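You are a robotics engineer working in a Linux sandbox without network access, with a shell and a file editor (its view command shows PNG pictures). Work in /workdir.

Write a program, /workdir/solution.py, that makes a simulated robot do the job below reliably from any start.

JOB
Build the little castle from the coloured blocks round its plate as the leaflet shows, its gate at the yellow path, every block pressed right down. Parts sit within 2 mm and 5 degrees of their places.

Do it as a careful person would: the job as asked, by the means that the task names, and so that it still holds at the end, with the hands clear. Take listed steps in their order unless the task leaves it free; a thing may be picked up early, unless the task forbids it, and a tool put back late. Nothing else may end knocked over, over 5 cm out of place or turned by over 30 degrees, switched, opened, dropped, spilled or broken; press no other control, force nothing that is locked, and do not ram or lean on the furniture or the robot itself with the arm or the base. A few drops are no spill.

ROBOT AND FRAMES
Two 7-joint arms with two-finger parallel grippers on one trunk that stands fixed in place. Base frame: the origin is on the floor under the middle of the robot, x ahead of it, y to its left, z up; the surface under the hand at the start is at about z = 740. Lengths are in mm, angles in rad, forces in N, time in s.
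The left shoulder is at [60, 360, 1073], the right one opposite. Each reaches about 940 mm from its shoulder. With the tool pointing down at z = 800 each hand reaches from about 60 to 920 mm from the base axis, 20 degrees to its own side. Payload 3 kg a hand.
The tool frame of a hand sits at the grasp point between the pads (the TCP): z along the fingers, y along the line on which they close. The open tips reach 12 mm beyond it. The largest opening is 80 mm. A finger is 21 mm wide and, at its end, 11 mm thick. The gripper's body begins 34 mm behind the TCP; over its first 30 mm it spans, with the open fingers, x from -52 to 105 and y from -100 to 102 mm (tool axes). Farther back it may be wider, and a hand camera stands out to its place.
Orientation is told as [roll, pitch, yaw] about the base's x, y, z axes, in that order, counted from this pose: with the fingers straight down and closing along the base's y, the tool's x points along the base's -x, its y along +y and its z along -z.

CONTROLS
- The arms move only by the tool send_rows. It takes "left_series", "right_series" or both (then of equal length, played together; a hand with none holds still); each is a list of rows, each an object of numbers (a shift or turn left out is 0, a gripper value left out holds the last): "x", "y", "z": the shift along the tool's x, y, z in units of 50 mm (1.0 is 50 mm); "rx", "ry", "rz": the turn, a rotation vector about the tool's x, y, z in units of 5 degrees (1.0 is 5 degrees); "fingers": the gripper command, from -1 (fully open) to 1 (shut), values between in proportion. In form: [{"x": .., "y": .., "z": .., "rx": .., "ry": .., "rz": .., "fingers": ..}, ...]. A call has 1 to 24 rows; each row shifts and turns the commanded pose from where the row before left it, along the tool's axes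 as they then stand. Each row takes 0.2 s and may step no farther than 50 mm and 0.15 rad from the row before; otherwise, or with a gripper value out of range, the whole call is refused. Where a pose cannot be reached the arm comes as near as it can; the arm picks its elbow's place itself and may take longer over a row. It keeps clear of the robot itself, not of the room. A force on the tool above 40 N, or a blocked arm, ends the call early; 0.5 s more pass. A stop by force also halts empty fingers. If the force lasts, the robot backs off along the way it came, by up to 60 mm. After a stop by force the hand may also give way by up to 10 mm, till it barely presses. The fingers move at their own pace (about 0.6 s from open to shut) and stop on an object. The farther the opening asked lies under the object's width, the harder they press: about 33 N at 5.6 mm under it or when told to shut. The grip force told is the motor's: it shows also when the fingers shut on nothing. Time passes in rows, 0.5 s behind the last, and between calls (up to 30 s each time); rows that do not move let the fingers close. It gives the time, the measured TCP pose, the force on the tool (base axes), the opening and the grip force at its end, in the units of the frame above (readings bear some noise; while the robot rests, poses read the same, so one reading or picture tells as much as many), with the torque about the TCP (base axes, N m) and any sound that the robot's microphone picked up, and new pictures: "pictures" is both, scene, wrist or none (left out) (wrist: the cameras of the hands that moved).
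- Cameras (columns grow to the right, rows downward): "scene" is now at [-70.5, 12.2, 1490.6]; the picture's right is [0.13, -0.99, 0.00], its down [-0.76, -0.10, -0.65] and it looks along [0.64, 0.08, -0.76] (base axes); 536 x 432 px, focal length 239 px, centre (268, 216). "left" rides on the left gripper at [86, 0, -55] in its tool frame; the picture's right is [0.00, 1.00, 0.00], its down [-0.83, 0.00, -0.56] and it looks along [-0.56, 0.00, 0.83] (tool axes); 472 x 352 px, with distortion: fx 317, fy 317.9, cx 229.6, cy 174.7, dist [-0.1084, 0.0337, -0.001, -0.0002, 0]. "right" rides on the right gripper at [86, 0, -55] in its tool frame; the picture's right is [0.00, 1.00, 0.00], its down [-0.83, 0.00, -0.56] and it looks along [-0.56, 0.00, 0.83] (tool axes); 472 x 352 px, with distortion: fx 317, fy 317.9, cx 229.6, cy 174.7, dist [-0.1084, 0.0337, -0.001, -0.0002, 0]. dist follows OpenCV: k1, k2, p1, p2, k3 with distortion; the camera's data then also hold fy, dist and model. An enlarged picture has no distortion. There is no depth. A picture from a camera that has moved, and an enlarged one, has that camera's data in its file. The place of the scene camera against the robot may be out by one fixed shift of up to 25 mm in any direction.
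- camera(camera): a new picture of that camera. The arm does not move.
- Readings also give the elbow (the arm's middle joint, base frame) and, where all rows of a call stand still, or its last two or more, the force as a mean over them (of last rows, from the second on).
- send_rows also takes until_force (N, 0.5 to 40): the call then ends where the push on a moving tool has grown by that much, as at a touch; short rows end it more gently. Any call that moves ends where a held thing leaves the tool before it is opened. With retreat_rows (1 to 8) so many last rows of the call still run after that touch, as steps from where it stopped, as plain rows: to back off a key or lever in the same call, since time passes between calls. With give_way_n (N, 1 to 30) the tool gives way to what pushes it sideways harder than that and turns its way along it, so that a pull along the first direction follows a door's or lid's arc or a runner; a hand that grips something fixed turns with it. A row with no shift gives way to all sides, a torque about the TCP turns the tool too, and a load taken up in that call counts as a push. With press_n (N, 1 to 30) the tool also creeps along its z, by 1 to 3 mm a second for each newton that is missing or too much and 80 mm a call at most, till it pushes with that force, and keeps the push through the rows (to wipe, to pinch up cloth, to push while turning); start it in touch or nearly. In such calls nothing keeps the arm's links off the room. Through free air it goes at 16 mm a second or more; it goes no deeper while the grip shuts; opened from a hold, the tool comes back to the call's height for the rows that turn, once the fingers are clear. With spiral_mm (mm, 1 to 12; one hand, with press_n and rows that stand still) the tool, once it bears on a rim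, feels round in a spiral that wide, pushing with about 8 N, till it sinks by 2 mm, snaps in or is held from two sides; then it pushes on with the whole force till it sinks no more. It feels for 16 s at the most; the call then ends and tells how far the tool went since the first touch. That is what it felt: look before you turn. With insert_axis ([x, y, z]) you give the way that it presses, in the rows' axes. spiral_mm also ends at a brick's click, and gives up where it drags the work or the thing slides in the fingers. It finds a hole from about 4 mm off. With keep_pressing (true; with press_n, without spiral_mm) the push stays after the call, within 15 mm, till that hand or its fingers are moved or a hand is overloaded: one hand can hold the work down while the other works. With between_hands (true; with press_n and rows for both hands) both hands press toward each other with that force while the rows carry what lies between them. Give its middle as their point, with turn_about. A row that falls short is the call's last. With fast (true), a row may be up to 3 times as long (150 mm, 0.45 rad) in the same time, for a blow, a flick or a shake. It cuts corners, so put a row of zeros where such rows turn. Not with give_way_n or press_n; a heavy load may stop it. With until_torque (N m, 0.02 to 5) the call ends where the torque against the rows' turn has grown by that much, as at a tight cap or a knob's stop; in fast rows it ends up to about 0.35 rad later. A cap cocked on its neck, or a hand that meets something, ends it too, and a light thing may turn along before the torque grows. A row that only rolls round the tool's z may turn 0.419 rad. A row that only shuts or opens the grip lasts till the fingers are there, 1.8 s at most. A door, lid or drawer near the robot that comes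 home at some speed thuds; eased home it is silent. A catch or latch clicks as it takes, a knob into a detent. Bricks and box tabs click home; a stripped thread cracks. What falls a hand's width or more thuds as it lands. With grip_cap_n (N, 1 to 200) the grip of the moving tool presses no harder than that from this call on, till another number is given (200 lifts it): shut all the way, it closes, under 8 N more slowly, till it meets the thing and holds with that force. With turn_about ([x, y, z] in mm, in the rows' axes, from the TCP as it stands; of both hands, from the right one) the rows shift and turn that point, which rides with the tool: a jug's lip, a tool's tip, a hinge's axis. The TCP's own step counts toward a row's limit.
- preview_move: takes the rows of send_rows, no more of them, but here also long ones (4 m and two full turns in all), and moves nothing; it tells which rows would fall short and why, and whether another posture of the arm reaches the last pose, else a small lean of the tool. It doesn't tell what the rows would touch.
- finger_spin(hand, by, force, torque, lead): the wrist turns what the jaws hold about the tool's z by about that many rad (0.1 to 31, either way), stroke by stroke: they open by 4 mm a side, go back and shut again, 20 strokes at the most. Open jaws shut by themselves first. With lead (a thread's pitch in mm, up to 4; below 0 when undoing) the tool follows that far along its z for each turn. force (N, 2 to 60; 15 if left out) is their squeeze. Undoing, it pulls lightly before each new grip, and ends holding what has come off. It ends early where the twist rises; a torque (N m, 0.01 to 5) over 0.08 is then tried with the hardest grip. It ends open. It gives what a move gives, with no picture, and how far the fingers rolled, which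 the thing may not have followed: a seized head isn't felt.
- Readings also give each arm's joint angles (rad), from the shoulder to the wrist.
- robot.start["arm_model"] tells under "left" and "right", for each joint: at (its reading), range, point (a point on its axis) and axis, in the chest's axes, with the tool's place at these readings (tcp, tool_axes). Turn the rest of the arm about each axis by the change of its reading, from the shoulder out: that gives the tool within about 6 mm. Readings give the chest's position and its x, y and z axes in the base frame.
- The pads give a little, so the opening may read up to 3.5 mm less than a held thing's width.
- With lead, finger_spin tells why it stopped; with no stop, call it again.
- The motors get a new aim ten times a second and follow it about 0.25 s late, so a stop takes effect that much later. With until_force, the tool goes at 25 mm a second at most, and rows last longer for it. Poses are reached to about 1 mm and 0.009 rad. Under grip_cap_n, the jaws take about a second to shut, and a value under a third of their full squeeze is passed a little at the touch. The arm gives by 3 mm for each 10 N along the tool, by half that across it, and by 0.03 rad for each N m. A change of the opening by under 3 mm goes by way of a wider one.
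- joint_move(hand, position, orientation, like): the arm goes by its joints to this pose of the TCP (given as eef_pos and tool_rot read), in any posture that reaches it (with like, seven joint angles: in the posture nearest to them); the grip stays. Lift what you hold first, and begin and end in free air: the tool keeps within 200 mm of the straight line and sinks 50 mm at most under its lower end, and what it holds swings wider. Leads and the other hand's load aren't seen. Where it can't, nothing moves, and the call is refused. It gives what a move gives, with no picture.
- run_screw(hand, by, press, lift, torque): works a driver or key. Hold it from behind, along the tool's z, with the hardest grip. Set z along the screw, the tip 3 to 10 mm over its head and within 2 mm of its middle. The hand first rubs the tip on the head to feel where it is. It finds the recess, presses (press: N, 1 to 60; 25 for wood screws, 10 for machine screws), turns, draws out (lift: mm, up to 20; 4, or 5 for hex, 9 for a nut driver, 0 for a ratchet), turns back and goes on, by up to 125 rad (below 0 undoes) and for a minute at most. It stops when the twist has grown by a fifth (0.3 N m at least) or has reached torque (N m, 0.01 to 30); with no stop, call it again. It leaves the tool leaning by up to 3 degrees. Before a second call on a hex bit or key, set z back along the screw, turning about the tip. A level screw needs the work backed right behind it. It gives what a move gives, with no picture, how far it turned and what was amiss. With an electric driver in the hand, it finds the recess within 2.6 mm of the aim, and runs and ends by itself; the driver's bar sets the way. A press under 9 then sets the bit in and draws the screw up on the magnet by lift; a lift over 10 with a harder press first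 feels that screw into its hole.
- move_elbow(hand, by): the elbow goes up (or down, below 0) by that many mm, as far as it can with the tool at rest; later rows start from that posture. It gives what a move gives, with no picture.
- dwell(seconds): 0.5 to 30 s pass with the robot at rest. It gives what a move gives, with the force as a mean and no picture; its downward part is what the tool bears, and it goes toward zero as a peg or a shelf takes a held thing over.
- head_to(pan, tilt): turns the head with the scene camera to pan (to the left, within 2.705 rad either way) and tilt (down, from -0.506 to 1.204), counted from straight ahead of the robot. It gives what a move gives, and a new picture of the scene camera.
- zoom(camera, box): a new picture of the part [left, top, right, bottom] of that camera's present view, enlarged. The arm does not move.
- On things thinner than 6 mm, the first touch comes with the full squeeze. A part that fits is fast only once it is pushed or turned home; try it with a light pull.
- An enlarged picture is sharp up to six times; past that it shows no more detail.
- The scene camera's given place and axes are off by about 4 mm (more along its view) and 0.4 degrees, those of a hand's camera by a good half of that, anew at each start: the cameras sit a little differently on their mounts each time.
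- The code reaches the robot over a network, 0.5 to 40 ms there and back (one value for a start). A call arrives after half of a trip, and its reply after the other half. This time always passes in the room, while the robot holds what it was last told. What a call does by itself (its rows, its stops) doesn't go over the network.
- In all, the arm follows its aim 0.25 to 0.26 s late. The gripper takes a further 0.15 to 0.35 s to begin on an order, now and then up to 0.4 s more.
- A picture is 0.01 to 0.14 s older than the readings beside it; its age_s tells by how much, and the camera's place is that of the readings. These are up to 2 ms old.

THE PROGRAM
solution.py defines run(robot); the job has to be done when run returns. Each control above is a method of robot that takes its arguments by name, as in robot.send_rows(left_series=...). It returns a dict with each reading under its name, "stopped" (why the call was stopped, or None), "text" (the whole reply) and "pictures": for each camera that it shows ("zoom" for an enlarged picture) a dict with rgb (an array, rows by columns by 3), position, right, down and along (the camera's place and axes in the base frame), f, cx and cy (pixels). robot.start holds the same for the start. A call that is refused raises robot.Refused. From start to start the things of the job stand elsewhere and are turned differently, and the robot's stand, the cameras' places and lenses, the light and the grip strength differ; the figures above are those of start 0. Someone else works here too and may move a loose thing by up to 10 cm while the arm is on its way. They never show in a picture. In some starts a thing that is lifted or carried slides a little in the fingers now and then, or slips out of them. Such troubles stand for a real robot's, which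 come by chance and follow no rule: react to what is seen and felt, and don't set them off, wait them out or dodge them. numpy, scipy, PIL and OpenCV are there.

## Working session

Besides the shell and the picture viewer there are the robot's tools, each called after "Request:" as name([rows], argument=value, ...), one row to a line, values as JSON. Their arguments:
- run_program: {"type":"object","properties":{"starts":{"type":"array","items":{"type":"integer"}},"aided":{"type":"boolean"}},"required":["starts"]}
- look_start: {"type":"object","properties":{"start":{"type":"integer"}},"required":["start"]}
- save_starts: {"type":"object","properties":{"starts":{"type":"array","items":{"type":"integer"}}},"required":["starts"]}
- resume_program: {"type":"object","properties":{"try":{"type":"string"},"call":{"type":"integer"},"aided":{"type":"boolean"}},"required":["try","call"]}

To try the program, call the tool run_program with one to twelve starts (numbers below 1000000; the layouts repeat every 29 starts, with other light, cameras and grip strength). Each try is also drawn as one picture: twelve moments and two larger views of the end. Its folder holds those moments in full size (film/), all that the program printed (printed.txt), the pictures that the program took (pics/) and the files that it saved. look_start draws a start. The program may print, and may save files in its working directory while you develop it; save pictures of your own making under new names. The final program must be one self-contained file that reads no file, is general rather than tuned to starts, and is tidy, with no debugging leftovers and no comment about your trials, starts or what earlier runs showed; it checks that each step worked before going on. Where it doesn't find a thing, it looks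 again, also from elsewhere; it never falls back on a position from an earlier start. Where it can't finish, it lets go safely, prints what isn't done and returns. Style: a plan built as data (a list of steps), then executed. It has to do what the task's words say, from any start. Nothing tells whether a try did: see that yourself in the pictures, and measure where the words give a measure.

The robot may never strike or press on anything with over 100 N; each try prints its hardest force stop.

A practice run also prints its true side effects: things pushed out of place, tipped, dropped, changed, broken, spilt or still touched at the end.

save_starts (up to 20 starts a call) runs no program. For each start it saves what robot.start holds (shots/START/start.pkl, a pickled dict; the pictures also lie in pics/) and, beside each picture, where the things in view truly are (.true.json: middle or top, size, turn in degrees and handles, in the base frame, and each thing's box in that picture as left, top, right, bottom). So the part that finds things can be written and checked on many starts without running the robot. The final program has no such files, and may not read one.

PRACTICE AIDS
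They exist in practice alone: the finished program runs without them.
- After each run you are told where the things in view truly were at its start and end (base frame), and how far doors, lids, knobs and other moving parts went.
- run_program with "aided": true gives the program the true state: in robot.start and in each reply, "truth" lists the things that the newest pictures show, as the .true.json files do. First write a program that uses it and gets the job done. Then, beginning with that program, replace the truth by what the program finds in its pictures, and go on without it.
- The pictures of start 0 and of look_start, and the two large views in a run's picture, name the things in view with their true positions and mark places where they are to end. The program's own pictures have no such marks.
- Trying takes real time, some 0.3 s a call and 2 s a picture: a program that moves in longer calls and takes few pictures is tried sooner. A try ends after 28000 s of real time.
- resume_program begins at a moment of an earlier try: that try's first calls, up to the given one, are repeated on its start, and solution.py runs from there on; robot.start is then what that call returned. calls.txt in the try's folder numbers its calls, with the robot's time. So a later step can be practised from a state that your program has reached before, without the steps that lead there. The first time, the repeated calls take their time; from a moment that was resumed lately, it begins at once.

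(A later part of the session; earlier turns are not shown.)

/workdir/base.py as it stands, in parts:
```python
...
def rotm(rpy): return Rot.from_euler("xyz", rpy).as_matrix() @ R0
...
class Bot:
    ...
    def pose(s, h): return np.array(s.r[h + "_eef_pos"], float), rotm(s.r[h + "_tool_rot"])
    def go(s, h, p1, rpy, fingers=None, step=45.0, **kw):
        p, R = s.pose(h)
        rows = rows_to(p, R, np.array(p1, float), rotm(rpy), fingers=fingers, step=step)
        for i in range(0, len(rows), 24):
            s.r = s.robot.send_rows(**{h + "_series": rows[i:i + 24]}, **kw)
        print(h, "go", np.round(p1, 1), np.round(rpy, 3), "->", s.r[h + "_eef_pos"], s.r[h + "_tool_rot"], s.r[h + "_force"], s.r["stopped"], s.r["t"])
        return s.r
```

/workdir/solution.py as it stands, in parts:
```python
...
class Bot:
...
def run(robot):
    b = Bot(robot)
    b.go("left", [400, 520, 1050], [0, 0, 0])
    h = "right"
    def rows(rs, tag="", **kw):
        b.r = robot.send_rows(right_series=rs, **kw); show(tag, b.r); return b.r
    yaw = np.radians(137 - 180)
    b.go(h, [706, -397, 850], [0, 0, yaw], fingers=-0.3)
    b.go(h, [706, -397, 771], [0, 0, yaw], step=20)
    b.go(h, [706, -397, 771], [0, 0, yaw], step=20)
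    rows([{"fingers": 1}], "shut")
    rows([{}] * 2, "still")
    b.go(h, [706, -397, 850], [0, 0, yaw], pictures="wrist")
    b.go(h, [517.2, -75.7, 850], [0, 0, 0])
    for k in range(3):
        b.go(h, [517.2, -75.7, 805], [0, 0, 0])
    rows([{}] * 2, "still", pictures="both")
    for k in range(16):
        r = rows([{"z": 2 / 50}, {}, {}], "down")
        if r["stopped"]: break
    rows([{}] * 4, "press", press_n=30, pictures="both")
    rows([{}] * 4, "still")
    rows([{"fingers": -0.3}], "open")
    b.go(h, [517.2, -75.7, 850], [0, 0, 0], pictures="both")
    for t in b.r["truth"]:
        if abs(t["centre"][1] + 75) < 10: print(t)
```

View /workdir/tmp/m.png

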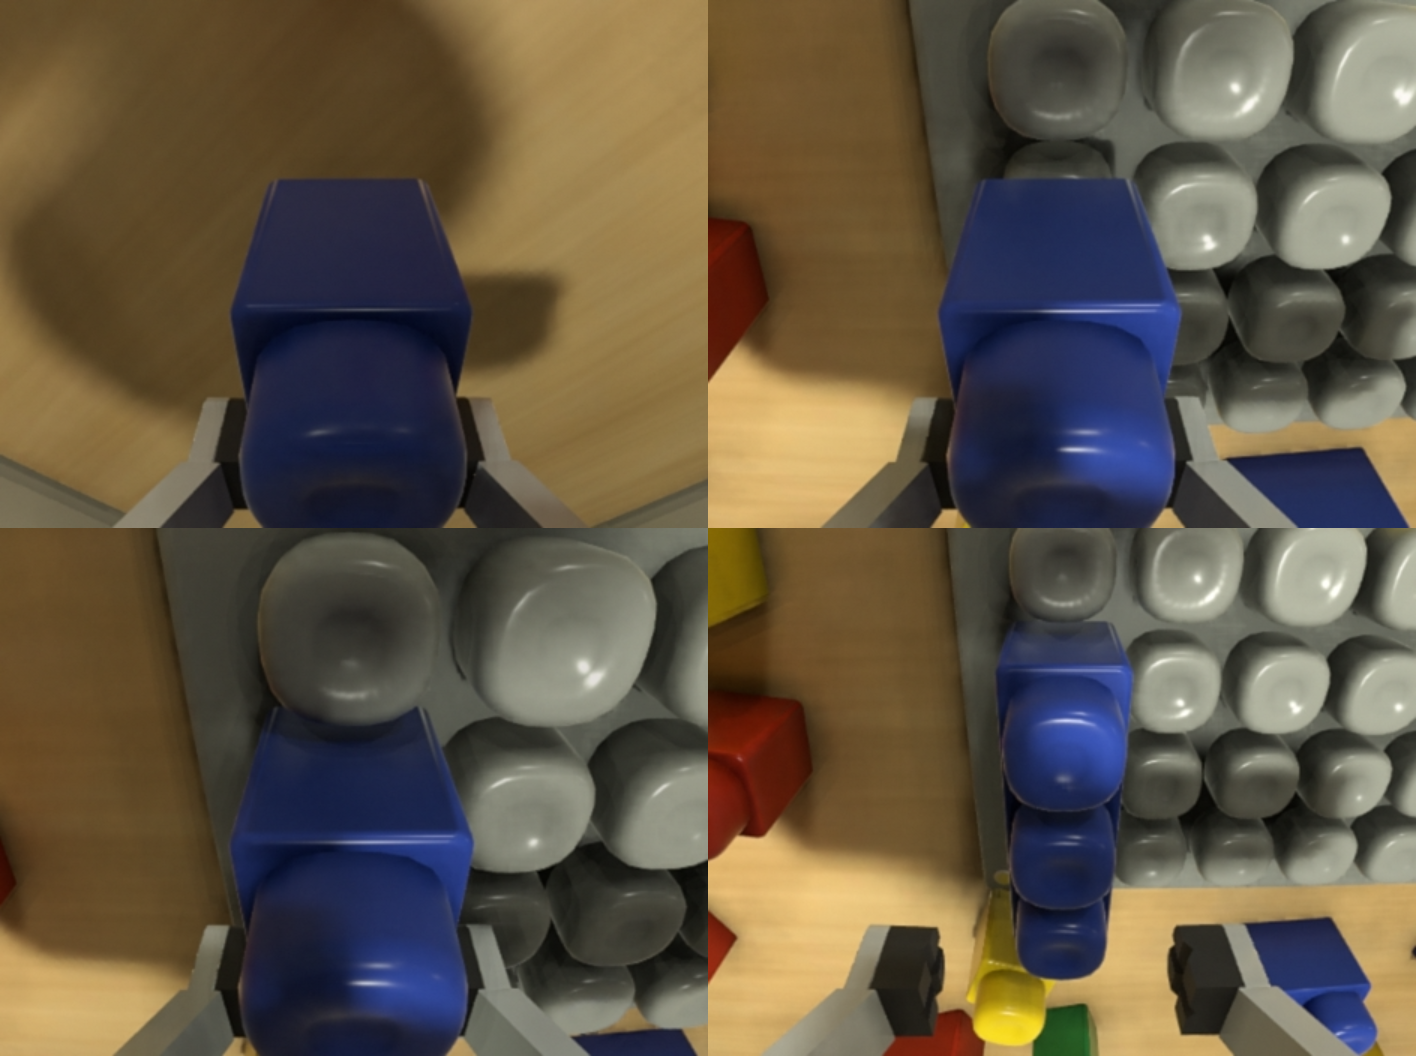

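```bash
cd /workdir; python3 - <<'E'
s=open('solution.py').read()
s=s.replace("-397, 771]","-397, 776]").replace("-75.7, 805]","-75.7, 800]").replace("range(16)","range(14)")
s=s.replace('''rows([{}] * 2, "still", pictures="both")''','''rows([{}] * 2, "still")''')
s=s.replace('''press_n=30, pictures="both")''','''press_n=30)\n    print(b.r["text"])''')
open('solution.py','w').write(s)
E
```

```text
(no output)
```

Request:
run_program(starts=[0], aided=true)

```text
start 0: the program ran to its end; ended at 38 s after 30 calls; force stops 0; side effects: none; picture: runs/010_start0/film.png
truly, at the start (base frame, mm): three-stud castle block middle [720.0, 294.0, 769.0], turned -69.0 degrees; three-stud castle block middle [706.0, -397.0, 769.0], turned 137.0 degrees; three-stud castle block middle [505.0, -219.0, 769.0], turned -98.0 degrees; three-stud castle block middle [449.0, 474.0, 769.0], turned 31.0 degrees; two-stud castle block middle [443.0, -200.0, 769.0], turned -94.0 degrees; two-stud castle block middle [743.0, 103.0, 769.0], turned -98.0 degrees; one-stud castle block middle [464.0, 248.0, 769.0], turned -79.0 degrees; one-stud castle block middle [702.0, -70.0, 769.0], turned 105.0 degrees; two-stud castle block middle [591.0, 336.0, 769.0], turned -80.0 degrees; two-stud castle block middle [402.0, -301.0, 769.0], turned 46.0 degrees; four-stud castle block middle [729.0, -185.0, 769.0], turned -67.0 degrees; two-stud castle block middle [629.0, 153.0, 769.0], turned -93.0 degrees; two-stud castle block middle [629.0, 31.0, 769.0], turned -86.0 degrees; one-stud castle block middle [608.0, -96.0, 769.0], turned -109.0 degrees; one-stud castle block middle [383.0, 314.0, 769.0], turned -134.0 degrees; two-stud castle block middle [672.0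, 460.0, 769.0], turned -75.0 degrees
truly, at the end (base frame, mm): three-stud castle block middle [720.0, 294.0, 769.0], turned -69.0 degrees; three-stud castle block middle [517.0, -76.0, 778.0], turned 180.0 degrees; three-stud castle block middle [505.0, -219.0, 769.0], turned -98.0 degrees; three-stud castle block middle [449.0, 474.0, 769.0], turned 31.0 degrees; two-stud castle block middle [443.0, -200.0, 769.0], turned -94.0 degrees; two-stud castle block middle [743.0, 103.0, 769.0], turned -98.0 degrees; one-stud castle block middle [464.0, 248.0, 769.0], turned -79.0 degrees; one-stud castle block middle [702.0, -70.0, 769.0], turned 105.0 degrees; two-stud castle block middle [591.0, 336.0, 769.0], turned -80.0 degrees; two-stud castle block middle [402.0, -301.0, 769.0], turned 46.0 degrees; four-stud castle block middle [729.0, -185.0, 769.0], turned -67.0 degrees; two-stud castle block middle [629.0, 153.0, 769.0], turned -93.0 degrees; two-stud castle block middle [629.0, 31.0, 769.0], turned -86.0 degrees; one-stud castle block middle [608.0, -96.0, 769.0], turned -109.0 degrees; one-stud castle block middle [383.0, 314.0, 769.0], turned -134.0 degrees; two-stud castle block middle [672.0, 460.0, 769.0], turned -75.0 degrees
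02, 0.002, 0.002] [-4.2, -0.2, 0.9] [0.02, 0.11, -0.01] 31.8 33.0 None []
down 26.0 [516.7, -75.6, 785.0] [-0.002, -0.002, 0.002] [-2.3, 0.5, 3.1] [-0.01, 0.1, 0.02] 31.8 33.0 None []
down 27.1 [516.7, -75.6, 784.8] [-0.002, -0.002, 0.002] [-6.2, 0.4, 7.1] [-0.04, 0.04, -0.03] 31.8 33.2 None []
down 28.2 [516.6, -75.5, 784.7] [-0.003, -0.004, 0.002] [-7.9, 0.8, 12.2] [-0.13, 0.04, -0.04] 31.8 32.8 None []
down 29.4 [516.6, -75.5, 784.7] [-0.003, -0.004, 0.002] [-9.8, -0.1, 16.0] [-0.11, 0.11, -0.03] 31.8 32.6 None []
down 30.5 [516.6, -75.5, 784.7] [-0.003, -0.004, 0.002] [-9.9, 0.1, 18.4] [-0.14, 0.11, -0.03] 31.8 32.8 None []
down 31.6 [516.6, -75.5, 784.6] [-0.001, -0.005, 0.002] [-8.9, -0.1, 23.2] [-0.14, 0.17, -0.04] 31.8 33.5 None []
down 32.7 [516.7, -75.5, 784.5] [0.0, -0.007, 0.002] [-10.3, -1.0, 26.8] [-0.06, 0.09, 0.01] 31.8 33.2 None []
press 34.1 [516.7, -75.5, 784.6] [0.002, -0.009, 0.002] [-11.7, -2.4, 29.1] [-0.03, 0.05, -0.01] 31.8 33.1 None []
t: 34.1
left_eef_pos: [400.3, 520.5, 1052.1]
left_tool_rot: [0.0, -0.002, 0.0]
left_force: [-0.8, -0.8, 0.0]
left_mean force: [0.24, -0.08, -0.06]
left_ft_torque: [-0.01, 0.01, -0.02]
left_finger_gap: 79.8
left_finger_force: 0.0
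left_joint angles: [-0.161, -0.525, -0.267, 2.627, -0.155, 1.031, -0.312]
left_elbow: [-33.8, 367.5, 1385.5]
right_eef_pos: [516.7, -75.5, 784.6]
right_tool_rot: [0.002, -0.009, 0.002]
right_force: [-11.7, -2.4, 29.1]
right_mean force: [-11.57, -1.86, 29.6]
right_ft_torque: [-0.03, 0.05, -0.01]
right_finger_gap: 31.8
right_finger_force: 33.1
right_joint angles: [0.503, 0.496, 0.047, 2.244, -0.068, 0.394, 0.604]
right_elbow: [254.5, -248.8, 1313.0]
right joints allow a turn about the tool's z of: [2.269, -4.887]
chest position: [-1.0, -0.0, 1073.1]
chest axes: [[1.0, 0.0, 0.0008], [0.0, 1.0, 0.0], [-0.0008, 0.0, 1.0]]
head pan, tilt: [0.131, 0.867]
still 35.4 [516.7, -75.5, 784.6] [0.002, -0.009, 0.002] [-11.5, -1.7, 29.4] [-0.02, 0.03, -0.01] 31.8 32.9 None []
open 37.4 [516.7, -75.5, 784.8] [0.002, -0.009, 0.002] [0.7, 0.7, -0.2] [0.0, -0.01, -0.02] 51.7 0.1 None []
right go [517.2 -75.7 850. ] [0 0 0] -> [517.8, -77.1, 836.8] [-0.009, 0.005, 0.004] [-0.9, 0.1, -0.7] None 38.3
{'name': 'three-stud castle block', 'centre': [517.0, -76.0, 778.0], 'size': [99.0, 33.0, 58.0], 'yaw': 180.0, 'tilt': 0, 'foot_top_z': [749.0, 807.0]}
{'name': 'one-stud castle block', 'centre': [702.0, -70.0, 769.0], 'size': [33.0, 33.0, 58.0], 'yaw': 105.0, 'tilt': 0, 'foot_top_z': [740.0, 798.0]}
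```

```bash
cd /workdir; head -24 $(ls -d runs/*|tail -1)/printed.txt
```

```text
left go [ 400  520 1050] [0 0 0] -> [400.5, 521.0, 1051.6] [-0.003, 0.0, -0.002] [-0.3, -0.5, 0.2] None 1.6
right go [ 706 -397  850] [ 0.    0.   -0.75] -> [705.9, -397.1, 850.0] [0.0, 0.002, -0.752] [0.5, -0.2, 0.0] None 5.0
right go [ 706 -397  776] [ 0.    0.   -0.75] -> [705.8, -396.4, 774.9] [0.0, 0.002, -0.752] [0.1, 0.2, -0.3] None 7.1
right go [ 706 -397  776] [ 0.    0.   -0.75] -> [706.2, -397.5, 776.0] [0.0, 0.002, -0.752] [-0.1, -1.3, -0.3] None 7.8
shut 9.5 [706.0, -396.7, 776.0] [-0.006, -0.004, -0.752] [0.4, 0.4, -0.2] [0.0, -0.02, -0.01] 31.8 32.9 None []
still 10.4 [706.0, -396.7, 776.0] [-0.006, -0.004, -0.752] [0.8, -0.3, 0.1] [0.03, 0.0, -0.02] 31.8 32.5 None []
right go [ 706 -397  850] [ 0.    0.   -0.75] -> [705.6, -398.7, 848.6] [0.005, -0.002, -0.744] [-1.2, -0.3, -0.4] None 11.3
right go [517.2 -75.7 850. ] [0 0 0] -> [517.4, -74.1, 852.8] [-0.001, -0.002, 0.002] [0.2, -0.3, -0.9] None 13.7
right go [517.2 -75.7 800. ] [0 0 0] -> [517.4, -74.6, 800.1] [-0.001, -0.003, 0.002] [-0.2, -1.0, 1.0] None 14.6
right go [517.2 -75.7 800. ] [0 0 0] -> [517.4, -76.2, 799.8] [0.007, 0.007, -0.007] [0.8, 0.6, -0.4] None 15.3
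right go [517.2 -75.7 800. ] [0 0 0] -> [517.4, -76.1, 799.9] [-0.002, -0.002, 0.002] [-0.4, -0.1, -0.7] None 16.1
still 17.0 [517.4, -76.1, 799.9] [-0.002, -0.002, 0.002] [0.2, 0.2, 0.2] [0.0, 0.01, -0.01] 31.8 33.0 None []
down 18.1 [517.2, -75.9, 798.3] [0.0, 0.0, 0.003] [-2.0, 1.5, 1.3] [0.09, 0.09, 0.01] 31.8 33.1 None []
down 19.2 [517.3, -75.9, 798.2] [0.002, 0.003, 0.003] [-4.8, 1.7, 3.0] [0.1, 0.16, 0.03] 31.8 33.3 None []
down 20.4 [517.0, -75.9, 794.6] [0.0, 0.002, 0.002] [-3.3, 2.3, -0.4] [0.05, 0.18, -0.01] 31.8 33.1 None []
down 21.5 [516.9, -75.8, 792.7] [0.002, 0.002, 0.002] [-2.7, 3.0, 1.1] [0.1, 0.15, -0.02] 31.8 32.9 None []
down 22.6 [516.8, -76.0, 791.0] [0.0, 0.002, 0.002] [-3.7, 2.7, 1.7] [0.12, 0.16, -0.01] 31.8 33.0 None []
down 23.7 [516.8, -75.7, 788.3] [-0.002, 0.002, 0.002] [-2.9, 0.6, 1.2] [0.02, 0.14, 0.01] 31.8 33.3 None []
down 24.9 [516.9, -75.7, 786.9] [-0.002, 0.002, 0.002] [-4.2, -0.2, 0.9] [0.02, 0.11, -0.01] 31.8 33.0 None []
down 26.0 [516.7, -75.6, 785.0] [-0.002, -0.002, 0.002] [-2.3, 0.5, 3.1] [-0.01, 0.1, 0.02] 31.8 33.0 None []
down 27.1 [516.7, -75.6, 784.8] [-0.002, -0.002, 0.002] [-6.2, 0.4, 7.1] [-0.04, 0.04, -0.03] 31.8 33.2 None []
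down 28.2 [516.6, -75.5, 784.7] [-0.003, -0.004, 0.002] [-7.9, 0.8, 12.2] [-0.13, 0.04, -0.04] 31.8 32.8 None []
down 29.4 [516.6, -75.5, 784.7] [-0.003, -0.004, 0.002] [-9.8, -0.1, 16.0] [-0.11, 0.11, -0.03] 31.8 32.6 None []
down 30.5 [516.6, -75.5, 784.7] [-0.003, -0.004, 0.002] [-9.9, 0.1, 18.4] [-0.14, 0.11, -0.03] 31.8 32.8 None []
```

```bash
cd /workdir; cat base.py > solution.py; cat >> solution.py <<'E'
def show(tag, r, h="right"):
    extra = [l for l in r["text"].split("\n") if not l.startswith(("left", "right_", "right j", "chest", "head", "t:"))]
    print(tag, r["t"], r[h + "_eef_pos"], r.get(h + "_mean force", r[h + "_force"]), r[h + "_finger_gap"], r["stopped"], extra)
def run(robot):
    b = Bot(robot)
    h = "right"
    def rows(rs, tag="", **kw):
        b.r = robot.send_rows(right_series=rs, **kw); show(tag, b.r); return b.r
    rows([{"z": -10 / 50}, {}, {}, {}], "up")
    for k in range(10):
        rows([{"z": -1.5 / 50}, {}, {}, {}], "up")
    rows([{"z": 0.5}], "down", until_force=20)
    rows([{"z": 0.2}], "down", until_force=18)
    rows([{}] * 3, "still")
    rows([{"z": 0.1}], "down")
    rows([{"fingers": -0.3}], "open")
    b.go(h, [517.2, -75.7, 860], [0, 0, 0])
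    for p in ([412, -30], [370, -30], [412, 100], [370, 100]):
        b.go(h, [*p, 850], [0, 0, 0], fingers=1)
        b.go(h, [*p, 775], [0, 0, 0], fingers=1)
        rows([{"z": 0.6}], "touch", until_force=5)
        rows([{}] * 3, "still")
        b.go(h, [*p, 850], [0, 0, 0], fingers=1)
E
cat runs/010_start0/calls.txt | tail -6
```

```text
25 31.6 s send_rows
26 32.7 s send_rows
27 34.1 s send_rows
28 35.4 s send_rows
29 37.4 s send_rows
30 38.3 s send_rows
```

Request:
resume_program(try="runs/010_start0", call=28)

```text
start 0: the program ran to its end; ended at 81 s after 37 calls; force stops 1, the hardest at 40 N; side effects: none; picture: runs/011_start0/film.png
truly, at the start (base frame, mm): three-stud castle block middle [720.0, 294.0, 769.0], turned -69.0 degrees; three-stud castle block middle [706.0, -397.0, 769.0], turned 137.0 degrees; three-stud castle block middle [505.0, -219.0, 769.0], turned -98.0 degrees; three-stud castle block middle [449.0, 474.0, 769.0], turned 31.0 degrees; two-stud castle block middle [443.0, -200.0, 769.0], turned -94.0 degrees; two-stud castle block middle [743.0, 103.0, 769.0], turned -98.0 degrees; one-stud castle block middle [464.0, 248.0, 769.0], turned -79.0 degrees; one-stud castle block middle [702.0, -70.0, 769.0], turned 105.0 degrees; two-stud castle block middle [591.0, 336.0, 769.0], turned -80.0 degrees; two-stud castle block middle [402.0, -301.0, 769.0], turned 46.0 degrees; four-stud castle block middle [729.0, -185.0, 769.0], turned -67.0 degrees; two-stud castle block middle [629.0, 153.0, 769.0], turned -93.0 degrees; two-stud castle block middle [629.0, 31.0, 769.0], turned -86.0 degrees; one-stud castle block middle [608.0, -96.0, 769.0], turned -109.0 degrees; one-stud castle block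 middle [383.0, 314.0, 769.0], turned -134.0 degrees; two-stud castle block middle [672.0, 460.0, 769.0], turned -75.0 degrees
truly, at the end (base frame, mm): three-stud castle block middle [720.0, 294.0, 769.0], turned -69.0 degrees; three-stud castle block middle [517.0, -76.0, 778.0], turned -180.0 degrees; three-stud castle block middle [505.0, -219.0, 769.0], turned -98.0 degrees; three-stud castle block middle [449.0, 474.0, 769.0], turned 31.0 degrees; two-stud castle block middle [443.0, -200.0, 769.0], turned -94.0 degrees; two-stud castle block middle [743.0, 103.0, 769.0], turned -98.0 degrees; one-stud castle block middle [464.0, 248.0, 769.0], turned -79.0 degrees; one-stud castle block middle [702.0, -70.0, 769.0], turned 105.0 degrees; two-stud castle block middle [591.0, 336.0, 769.0], turned -80.0 degrees; two-stud castle block middle [402.0, -301.0, 769.0], turned 46.0 degrees; two-stud castle block middle [629.0, 153.0, 769.0], turned -93.0 degrees; two-stud castle block middle [629.0, 31.0, 769.0], turned -86.0 degrees; one-stud castle block middle [608.0, -96.0, 769.0], turned -109.0 degrees; one-stud castle block middle [383.0, 314.0, 769.0], turned -134.0 degrees; two-stud castle block middle [672.0, 460.0, 769.0], turned -75.0 degrees; one-stud castle block middle [620.0, -265.0, 769.0], turned -69.0 degrees
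] [0 0 0] -> [369.6, -31.4, 850.0] [-0.002, 0.003, -0.006] [0.0, -0.5, -0.3] None 64.6
right go [370 -30 775] [0 0 0] -> [370.1, -31.0, 776.7] [-0.002, 0.005, 0.003] [0.4, 0.6, -0.2] None 65.6
touch 67.3 [369.9, -32.8, 752.2] [-1.2, -7.7, 1.3] 2.2 stopped in row 1 (right hand): the force on the tool passed its limit at 40 N (the readings are from after the stop); the commanded pose is now the measured one ['stops so far: 1, the hardest at 40 N', 'stopped in row 1 (right hand): the force on the tool passed its limit at 40 N (the readings are from after the stop); the commanded pose is now the measured one']
still 68.4 [369.8, -31.5, 752.1] [-0.16, -0.16, 0.41] 0.0 None ['stops so far: 1, the hardest at 40 N']
right go [370 -30 850] [0 0 0] -> [369.8, -29.9, 848.6] [0.002, 0.0, 0.004] [0.2, 0.5, 0.3] None 69.6
right go [412 100 850] [0 0 0] -> [413.0, 99.0, 849.2] [-0.002, -0.002, -0.004] [0.5, 0.5, -0.3] None 71.1
right go [412 100 775] [0 0 0] -> [413.0, 101.0, 775.4] [0.0, -0.002, -0.004] [0.0, -0.2, 0.2] None 72.0
touch 73.5 [412.4, 100.8, 760.9] [-0.3, 0.0, 1.9] 0.0 stopped in row 1 (right hand): the force on the tool changed by as much as was asked; the commanded pose now lies on the row's line, as far along as the tool got ['stops so far: 1, the hardest at 40 N', "stopped in row 1 (right hand): the force on the tool changed by as much as was asked; the commanded pose now lies on the row's line, as far along as the tool got"]
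still 74.6 [412.6, 100.8, 760.9] [-0.39, 0.04, 0.64] 0.0 None ['stops so far: 1, the hardest at 40 N']
right go [412 100 850] [0 0 0] -> [411.2, 100.9, 851.1] [0.0, 0.004, 0.005] [-0.3, -0.7, -0.4] None 75.5
right go [370 100 850] [0 0 0] -> [370.1, 99.0, 850.8] [0.002, -0.005, -0.005] [0.8, -1.0, 0.5] None 76.3
right go [370 100 775] [0 0 0] -> [369.5, 99.1, 775.9] [-0.002, 0.005, 0.005] [-0.6, -0.4, 0.4] None 77.2
touch 79.1 [369.0, 99.4, 752.1] [0.3, 0.1, -0.4] 0.0 stopped in row 1 (right hand): the force on the tool changed by as much as was asked; the commanded pose now lies on the row's line, as far along as the tool got ['stops so far: 1, the hardest at 40 N', "stopped in row 1 (right hand): the force on the tool changed by as much as was asked; the commanded pose now lies on the row's line, as far along as the tool got"]
still 80.2 [369.1, 99.5, 752.0] [-0.32, 0.01, 0.38] 0.0 None ['stops so far: 1, the hardest at 40 N']
right go [370 100 850] [0 0 0] -> [371.9, 98.6, 851.3] [0.004, 0.0, -0.001] [1.1, 0.5, -0.1] None 81.3
```

```bash
cd /workdir; grep -v "right go" $(ls -d runs/*|tail -1)/printed.txt
```

```text
up 36.9 [516.9, -75.6, 784.8] [-2.04, 3.68, 4.29] 32.0 None []
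up 38.2 [516.9, -75.6, 784.8] [-1.42, 3.42, 2.46] 32.0 None []
up 39.6 [516.9, -75.6, 784.9] [-0.98, 4.3, 0.04] 32.0 None []
up 40.9 [516.8, -75.5, 785.4] [0.79, 5.31, -3.32] 32.0 None []
up 42.2 [516.9, -75.4, 785.9] [-1.44, 4.82, -3.65] 32.0 None []
up 43.5 [517.1, -75.4, 789.4] [-1.91, 4.32, -2.06] 32.0 None []
up 44.9 [517.1, -75.3, 790.3] [-2.11, 4.29, -1.61] 32.0 None []
up 46.2 [516.9, -75.6, 792.4] [0.11, 5.59, -1.68] 32.0 None []
up 47.5 [516.9, -75.5, 793.5] [0.4, 5.27, -1.78] 32.0 None []
up 48.9 [517.0, -75.6, 795.1] [0.45, 5.39, -1.59] 32.0 None []
up 50.2 [516.6, -75.6, 797.4] [0.31, 5.18, -1.52] 32.0 None []
down 51.9 [516.6, -75.7, 784.8] [0.1, 3.3, 0.6] 32.0 stopped in row 1 (right hand): the force on the tool changed by as much as was asked; the commanded pose now lies on the row's line, as far along as the tool got ["stopped in row 1 (right hand): the force on the tool changed by as much as was asked; the commanded pose now lies on the row's line, as far along as the tool got"]
down 53.0 [516.7, -75.7, 784.8] [-0.2, 2.3, 1.0] 32.0 stopped in row 1 (right hand): the force on the tool changed by as much as was asked; the commanded pose now lies on the row's line, as far along as the tool got ["stopped in row 1 (right hand): the force on the tool changed by as much as was asked; the commanded pose now lies on the row's line, as far along as the tool got"]
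still 54.1 [516.6, -75.8, 784.8] [1.55, 3.47, 0.26] 32.0 None []
down 54.8 [516.7, -75.6, 784.7] [-7.8, -1.1, 16.0] 32.0 None []
open 56.8 [516.6, -75.6, 784.7] [-0.08, 0.13, -0.04] 51.9 None []
touch 61.9 [409.7, -29.2, 761.0] [0.5, -1.0, 1.0] 0.0 stopped in row 1 (right hand): the force on the tool changed by as much as was asked; the commanded pose now lies on the row's line, as far along as the tool got ["stopped in row 1 (right hand): the force on the tool changed by as much as was asked; the commanded pose now lies on the row's line, as far along as the tool got"]
still 63.0 [410.8, -29.1, 762.0] [0.05, -0.01, 0.36] 0.0 None []
touch 67.3 [369.9, -32.8, 752.2] [-1.2, -7.7, 1.3] 2.2 stopped in row 1 (right hand): the force on the tool passed its limit at 40 N (the readings are from after the stop); the commanded pose is now the measured one ['stops so far: 1, the hardest at 40 N', 'stopped in row 1 (right hand): the force on the tool passed its limit at 40 N (the readings are from after the stop); the commanded pose is now the measured one']
still 68.4 [369.8, -31.5, 752.1] [-0.16, -0.16, 0.41] 0.0 None ['stops so far: 1, the hardest at 40 N']
touch 73.5 [412.4, 100.8, 760.9] [-0.3, 0.0, 1.9] 0.0 stopped in row 1 (right hand): the force on the tool changed by as much as was asked; the commanded pose now lies on the row's line, as far along as the tool got ['stops so far: 1, the hardest at 40 N', "stopped in row 1 (right hand): the force on the tool changed by as much as was asked; the commanded pose now lies on the row's line, as far along as the tool got"]
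still 74.6 [412.6, 100.8, 760.9] [-0.39, 0.04, 0.64] 0.0 None ['stops so far: 1, the hardest at 40 N']
touch 79.1 [369.0, 99.4, 752.1] [0.3, 0.1, -0.4] 0.0 stopped in row 1 (right hand): the force on the tool changed by as much as was asked; the commanded pose now lies on the row's line, as far along as the tool got ['stops so far: 1, the hardest at 40 N', "stopped in row 1 (right hand): the force on the tool changed by as much as was asked; the commanded pose now lies on the row's line, as far along as the tool got"]
still 80.2 [369.1, 99.5, 752.0] [-0.32, 0.01, 0.38] 0.0 None ['stops so far: 1, the hardest at 40 N']
```

```bash
cd /workdir
cat > tmp/leaf.py <<'E'
from geo import *
import json
def load(f):
    p=json.load(open(f+'.json')); p['rgb']=cv2.imread(f+'.png')[:,:,::-1].copy(); return p
def ray(p,u,v):
    K=np.array([[p['f'],0,p['cx']],[0,p.get('fy',p['f']),p['cy']],[0,0,1]])
    q=cv2.undistortPoints(np.array([[[u,v]]],'f8'),K,np.array(p.get('dist',[0]*5),'f8'))[0,0]
    return np.array(p['position']),q[0]*np.array(p['right'])+q[1]*np.array(p['down'])+p['along']
a=load('/workdir/runs/004_start0/pics/002_right')
sx,sy=472/536,352/432
pts={'BR':(90*sx,77*sy),'BL':(450*sx,81*sy)}
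for k,(u,v) in pts.items():
    o,d=ray(a,u,v); print(k,o+d*(741-o[2])/d[2])
b=load('/workdir/runs/003_start0/pics/002_zoom')
C=np.array([(87,388),(457,413),(506,129),(99,104)],float)
for u,v in C[:2]:
    o,d=ray(b,u,v); print(o+d*(741-o[2])/d[2])
def res(x):
    R=Rot.from_euler('z',x[2]).as_matrix(); up=np.array([np.sin(x[5]),0,np.cos(x[5])])*x[4]
    P=np.array([[0,x[3]/2,0],[0,-x[3]/2,0],[0,-x[3]/2,0]+up,[0,x[3]/2,0]+up])@R.T+[x[0],x[1],742]-b['position']
    return (np.c_[P@b['right'],P@b['down']]/(P@b['along'])[:,None]*b['f']+[b['cx'],b['cy']]-C).ravel()
r=least_squares(res,[800,0,0,400,300,.4]); print(r.x,r.fun)
E
cd tmp; python3 leaf.py; cd ..; cat base.py > solution.py; cat >> solution.py <<'E'
def run(robot):
    b = Bot(robot)
    b.go("left", [330, 480, 1050], [0, 0, 0])
    h = "right"
    b.go(h, [560, -200, 900], [0, 0, 0.5])
    p, R = b.pose(h)
    for z in (776, 900, 1020):
      for tilt in (0, 20, 35, 50):
        az = 0.4
        u = np.array([np.cos(az), np.sin(az), 0])
        R1 = Rot.from_rotvec(np.radians(tilt) * np.array([u[1], -u[0], 0])).as_matrix() @ rotm([0, 0, az])
        p1 = np.array([60, -360, z]) + 720 * u
        rows = [dict(zip(("x", "y", "z", "rx", "ry", "rz"), map(float, [*(R.T @ (p1 - p) / 50), *(np.degrees(Rot.from_matrix(R.T @ R1).as_rotvec()) / 5)])))]
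        rows += [dict(zip("xyz", map(float, R1.T @ u * 10 / 50)))] * 22
        print(z, tilt, robot.preview_move(right_series=rows)["text"][:230])
    b.go(h, [700, -100, 1000], [0, 0, 0.5])
    b.go(h, [900, 0, 1100], [0, 0, 0.5])
    print(b.r["text"])
    b.go(h, [700, -100, 1000], [0, 0, 0.5])
E
```

```text
BR [ 797.236 -201.582  741.   ]
BL [802.035 222.118 741.   ]
[812.265 210.595 741.   ]
[ 823.837 -217.147  741.   ]
[816.869  -3.915   0.011 426.895 301.14    0.517] [ 1.207 -1.848  0.632  1.96  -0.642 -1.217 -1.028  1.102]
```

Request:
run_program(starts=[11])

```text
start 11: the program ran to its end; ended at 9 s after 17 calls; force stops 0; side effects: none; picture: runs/012_start11/film.png
truly, at the start (base frame, mm): three-stud castle block middle [731.0, 173.0, 769.0], turned -79.0 degrees; three-stud castle block middle [716.0, -501.0, 769.0], turned 78.0 degrees; three-stud castle block middle [748.0, -179.0, 769.0], turned -114.0 degrees; three-stud castle block middle [676.0, 352.0, 769.0], turned 21.0 degrees; two-stud castle block middle [558.0, -316.0, 769.0], turned -70.0 degrees; two-stud castle block middle [845.0, -37.0, 769.0], turned -107.0 degrees; one-stud castle block middle [532.0, 154.0, 769.0], turned -72.0 degrees; one-stud castle block middle [820.0, -112.0, 769.0], turned 23.0 degrees; two-stud castle block middle [652.0, 222.0, 769.0], turned 90.0 degrees; two-stud castle block middle [597.0, -453.0, 769.0], turned -42.0 degrees; four-stud castle block middle [807.0, -312.0, 769.0], turned -117.0 degrees; two-stud castle block middle [602.0, 132.0, 769.0], turned -65.0 degrees; two-stud castle block middle [750.0, -32.0, 769.0], turned -58.0 degrees; one-stud castle block middle [602.0, -239.0, 769.0], turned -114.0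 degrees; one-stud castle block middle [528.0, 309.0, 769.0], turned -113.0 degrees; two-stud castle block middle [911.0, 258.0, 769.0], turned -132.0 degrees
truly, at the end (base frame, mm): three-stud castle block middle [731.0, 173.0, 769.0], turned -79.0 degrees; three-stud castle block middle [716.0, -501.0, 769.0], turned 78.0 degrees; three-stud castle block middle [748.0, -179.0, 769.0], turned -114.0 degrees; three-stud castle block middle [676.0, 352.0, 769.0], turned 21.0 degrees; two-stud castle block middle [558.0, -316.0, 769.0], turned -70.0 degrees; two-stud castle block middle [845.0, -37.0, 769.0], turned -107.0 degrees; one-stud castle block middle [532.0, 154.0, 769.0], turned -72.0 degrees; one-stud castle block middle [820.0, -112.0, 769.0], turned 23.0 degrees; two-stud castle block middle [652.0, 222.0, 769.0], turned 90.0 degrees; two-stud castle block middle [597.0, -453.0, 769.0], turned -42.0 degrees; four-stud castle block middle [807.0, -312.0, 769.0], turned -117.0 degrees; two-stud castle block middle [602.0, 132.0, 769.0], turned -65.0 degrees; two-stud castle block middle [750.0, -32.0, 769.0], turned -58.0 degrees; one-stud castle block middle [602.0, -239.0, 769.0], turned -114.0 degrees; one-stud castle block middle [528.0, 309.0, 769.0], turned -113.0 degrees; two-stud castle block middle [911.0, 258.0, 769.0], turned -132.0 degrees
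pose from here)
900 20 right hand would fall short: row 17, 18, 19, 20, 21, 22, 23 (row 17: the arm is stretched; short by 7.0 mm and 0.0 rad; no clear posture reaches the last pose from here)
900 35 right hand would fall short: row 21, 22, 23 (row 21: the arm is stretched; short by 11.0 mm and 0.0 rad; no clear posture reaches the last pose from here)
900 50 right hand would fall short: row 23 (row 23: the arm is stretched; short by 13.0 mm and 0.0 rad; no clear posture reaches the last pose from here)
1020 0 right hand would fall short: row 9, 10, 11, 12, 13, 14, 15, 16, 17, 18, 19, 20, 21, 22, 23 (row 9: the arm is stretched; short by 9.0 mm and 0.0 rad; no clear posture reaches the last pose from here)
1020 20 right hand would fall short: row 16, 17, 18, 19, 20, 21, 22, 23 (row 16: the arm is stretched; short by 6.0 mm and 0.0 rad; no clear posture reaches the last pose from here)
1020 35 right hand would fall short: row 21, 22, 23 (row 21: the arm is stretched; short by 13.0 mm and 0.0 rad; no clear posture reaches the last pose from here)
1020 50 right hand would fall short: row 23 (row 23: the arm is stretched; short by 5.0 mm and 0.0 rad; no clear posture reaches the last pose from here)
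right go [ 700 -100 1000] [0.  0.  0.5] -> [698.5, -99.7, 1000.1] [-0.004, 0.002, 0.497] [-0.1, -0.2, -0.6] None 6.1
right go [ 900    0 1100] [0.  0.  0.5] -> [784.8, -59.2, 1043.3] [0.007, -0.002, 0.499] [-1.0, 0.0, -0.3] None 7.5
t: 7.5
left_eef_pos: [327.9, 477.2, 1050.2]
left_tool_rot: [0.0, 0.0, 0.002]
left_force: [-1.3, 0.2, -0.5]
left_ft_torque: [0.03, -0.06, 0.0]
left_finger_gap: 80.3
left_finger_force: 0.1
left_joint angles: [-0.124, -0.859, -0.278, 2.838, -0.229, 1.152, -0.213]
left_elbow: [-128.3, 358.2, 1338.8]
right_eef_pos: [784.8, -59.2, 1043.3]
right_tool_rot: [0.007, -0.002, 0.499]
right_force: [-1.0, 0.0, -0.3]
right_ft_torque: [0.05, -0.04, -0.01]
right_finger_gap: 79.9
right_finger_force: 0.1
right_joint angles: [0.358, 1.073, 0.12, 0.459, -0.099, 1.611, -0.087]
right_elbow: [353.2, -242.9, 1151.2]
right hand out of reach, approached as far as the arm can: row 3 (row 3: the arm is stretched; short by 16.0 mm and 0.0 rad)
right joints allow a turn about the tool's z of: [2.094, -3.491]
chest position: [-0.2, -0.2, 1073.0]
chest axes: [[1.0, 0.0, 0.0004], [0.0, 1.0, 0.0003], [-0.0004, -0.0003, 1.0]]
head pan, tilt: [-0.028, 0.764]
right go [ 700 -100 1000] [0.  0.  0.5] -> [701.9, -101.4, 1001.6] [-0.003, 0.005, 0.497] [-0.3, -0.2, 0.1] None 9.2
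```

```bash
cd /workdir; head -14 $(ls -d runs/*|tail -1)/printed.txt | cut -c1-150
```

```text
left go [ 330  480 1050] [0 0 0] -> [328.4, 477.7, 1049.5] [-0.005, -0.004, 0.0] [0.7, -1.3, -0.1] None 2.2
right go [ 560 -200  900] [0.  0.  0.5] -> [561.3, -200.3, 900.0] [-0.003, -0.004, 0.501] [-0.5, -0.3, 0.9] None 3.5
776 0 right hand would fall short: row 10, 11, 12, 13, 14, 15, 16, 17, 18, 19, 20, 21, 22, 23 (row 10: the arm is stretched; short by 8.0 mm and 0.0 r
776 20 right hand would fall short: row 16, 17, 18, 19, 20, 21, 22, 23 (row 16: the arm is stretched; short by 8.0 mm and 0.0 rad; no clear posture re
776 35 right hand would fall short: row 19, 20, 21, 22, 23 (row 19: the arm is stretched; short by 11.0 mm and 0.0 rad; no clear posture reaches the l
776 50 right hand would fall short: row 20, 21, 22, 23 (row 20: the arm is stretched; short by 13.0 mm and 0.0 rad; no clear posture reaches the last 
900 0 right hand would fall short: row 10, 11, 12, 13, 14, 15, 16, 17, 18, 19, 20, 21, 22, 23 (row 10: the arm is stretched; short by 4.0 mm and 0.0 r
900 20 right hand would fall short: row 17, 18, 19, 20, 21, 22, 23 (row 17: the arm is stretched; short by 7.0 mm and 0.0 rad; no clear posture reache
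900 35 right hand would fall short: row 21, 22, 23 (row 21: the arm is stretched; short by 11.0 mm and 0.0 rad; no clear posture reaches the last pose
900 50 right hand would fall short: row 23 (row 23: the arm is stretched; short by 13.0 mm and 0.0 rad; no clear posture reaches the last pose from he
1020 0 right hand would fall short: row 9, 10, 11, 12, 13, 14, 15, 16, 17, 18, 19, 20, 21, 22, 23 (row 9: the arm is stretched; short by 9.0 mm and 0.
1020 20 right hand would fall short: row 16, 17, 18, 19, 20, 21, 22, 23 (row 16: the arm is stretched; short by 6.0 mm and 0.0 rad; no clear posture r
1020 35 right hand would fall short: row 21, 22, 23 (row 21: the arm is stretched; short by 13.0 mm and 0.0 rad; no clear posture reaches the last pos
1020 50 right hand would fall short: row 23 (row 23: the arm is stretched; short by 5.0 mm and 0.0 rad; no clear posture reaches the last pose from he
```

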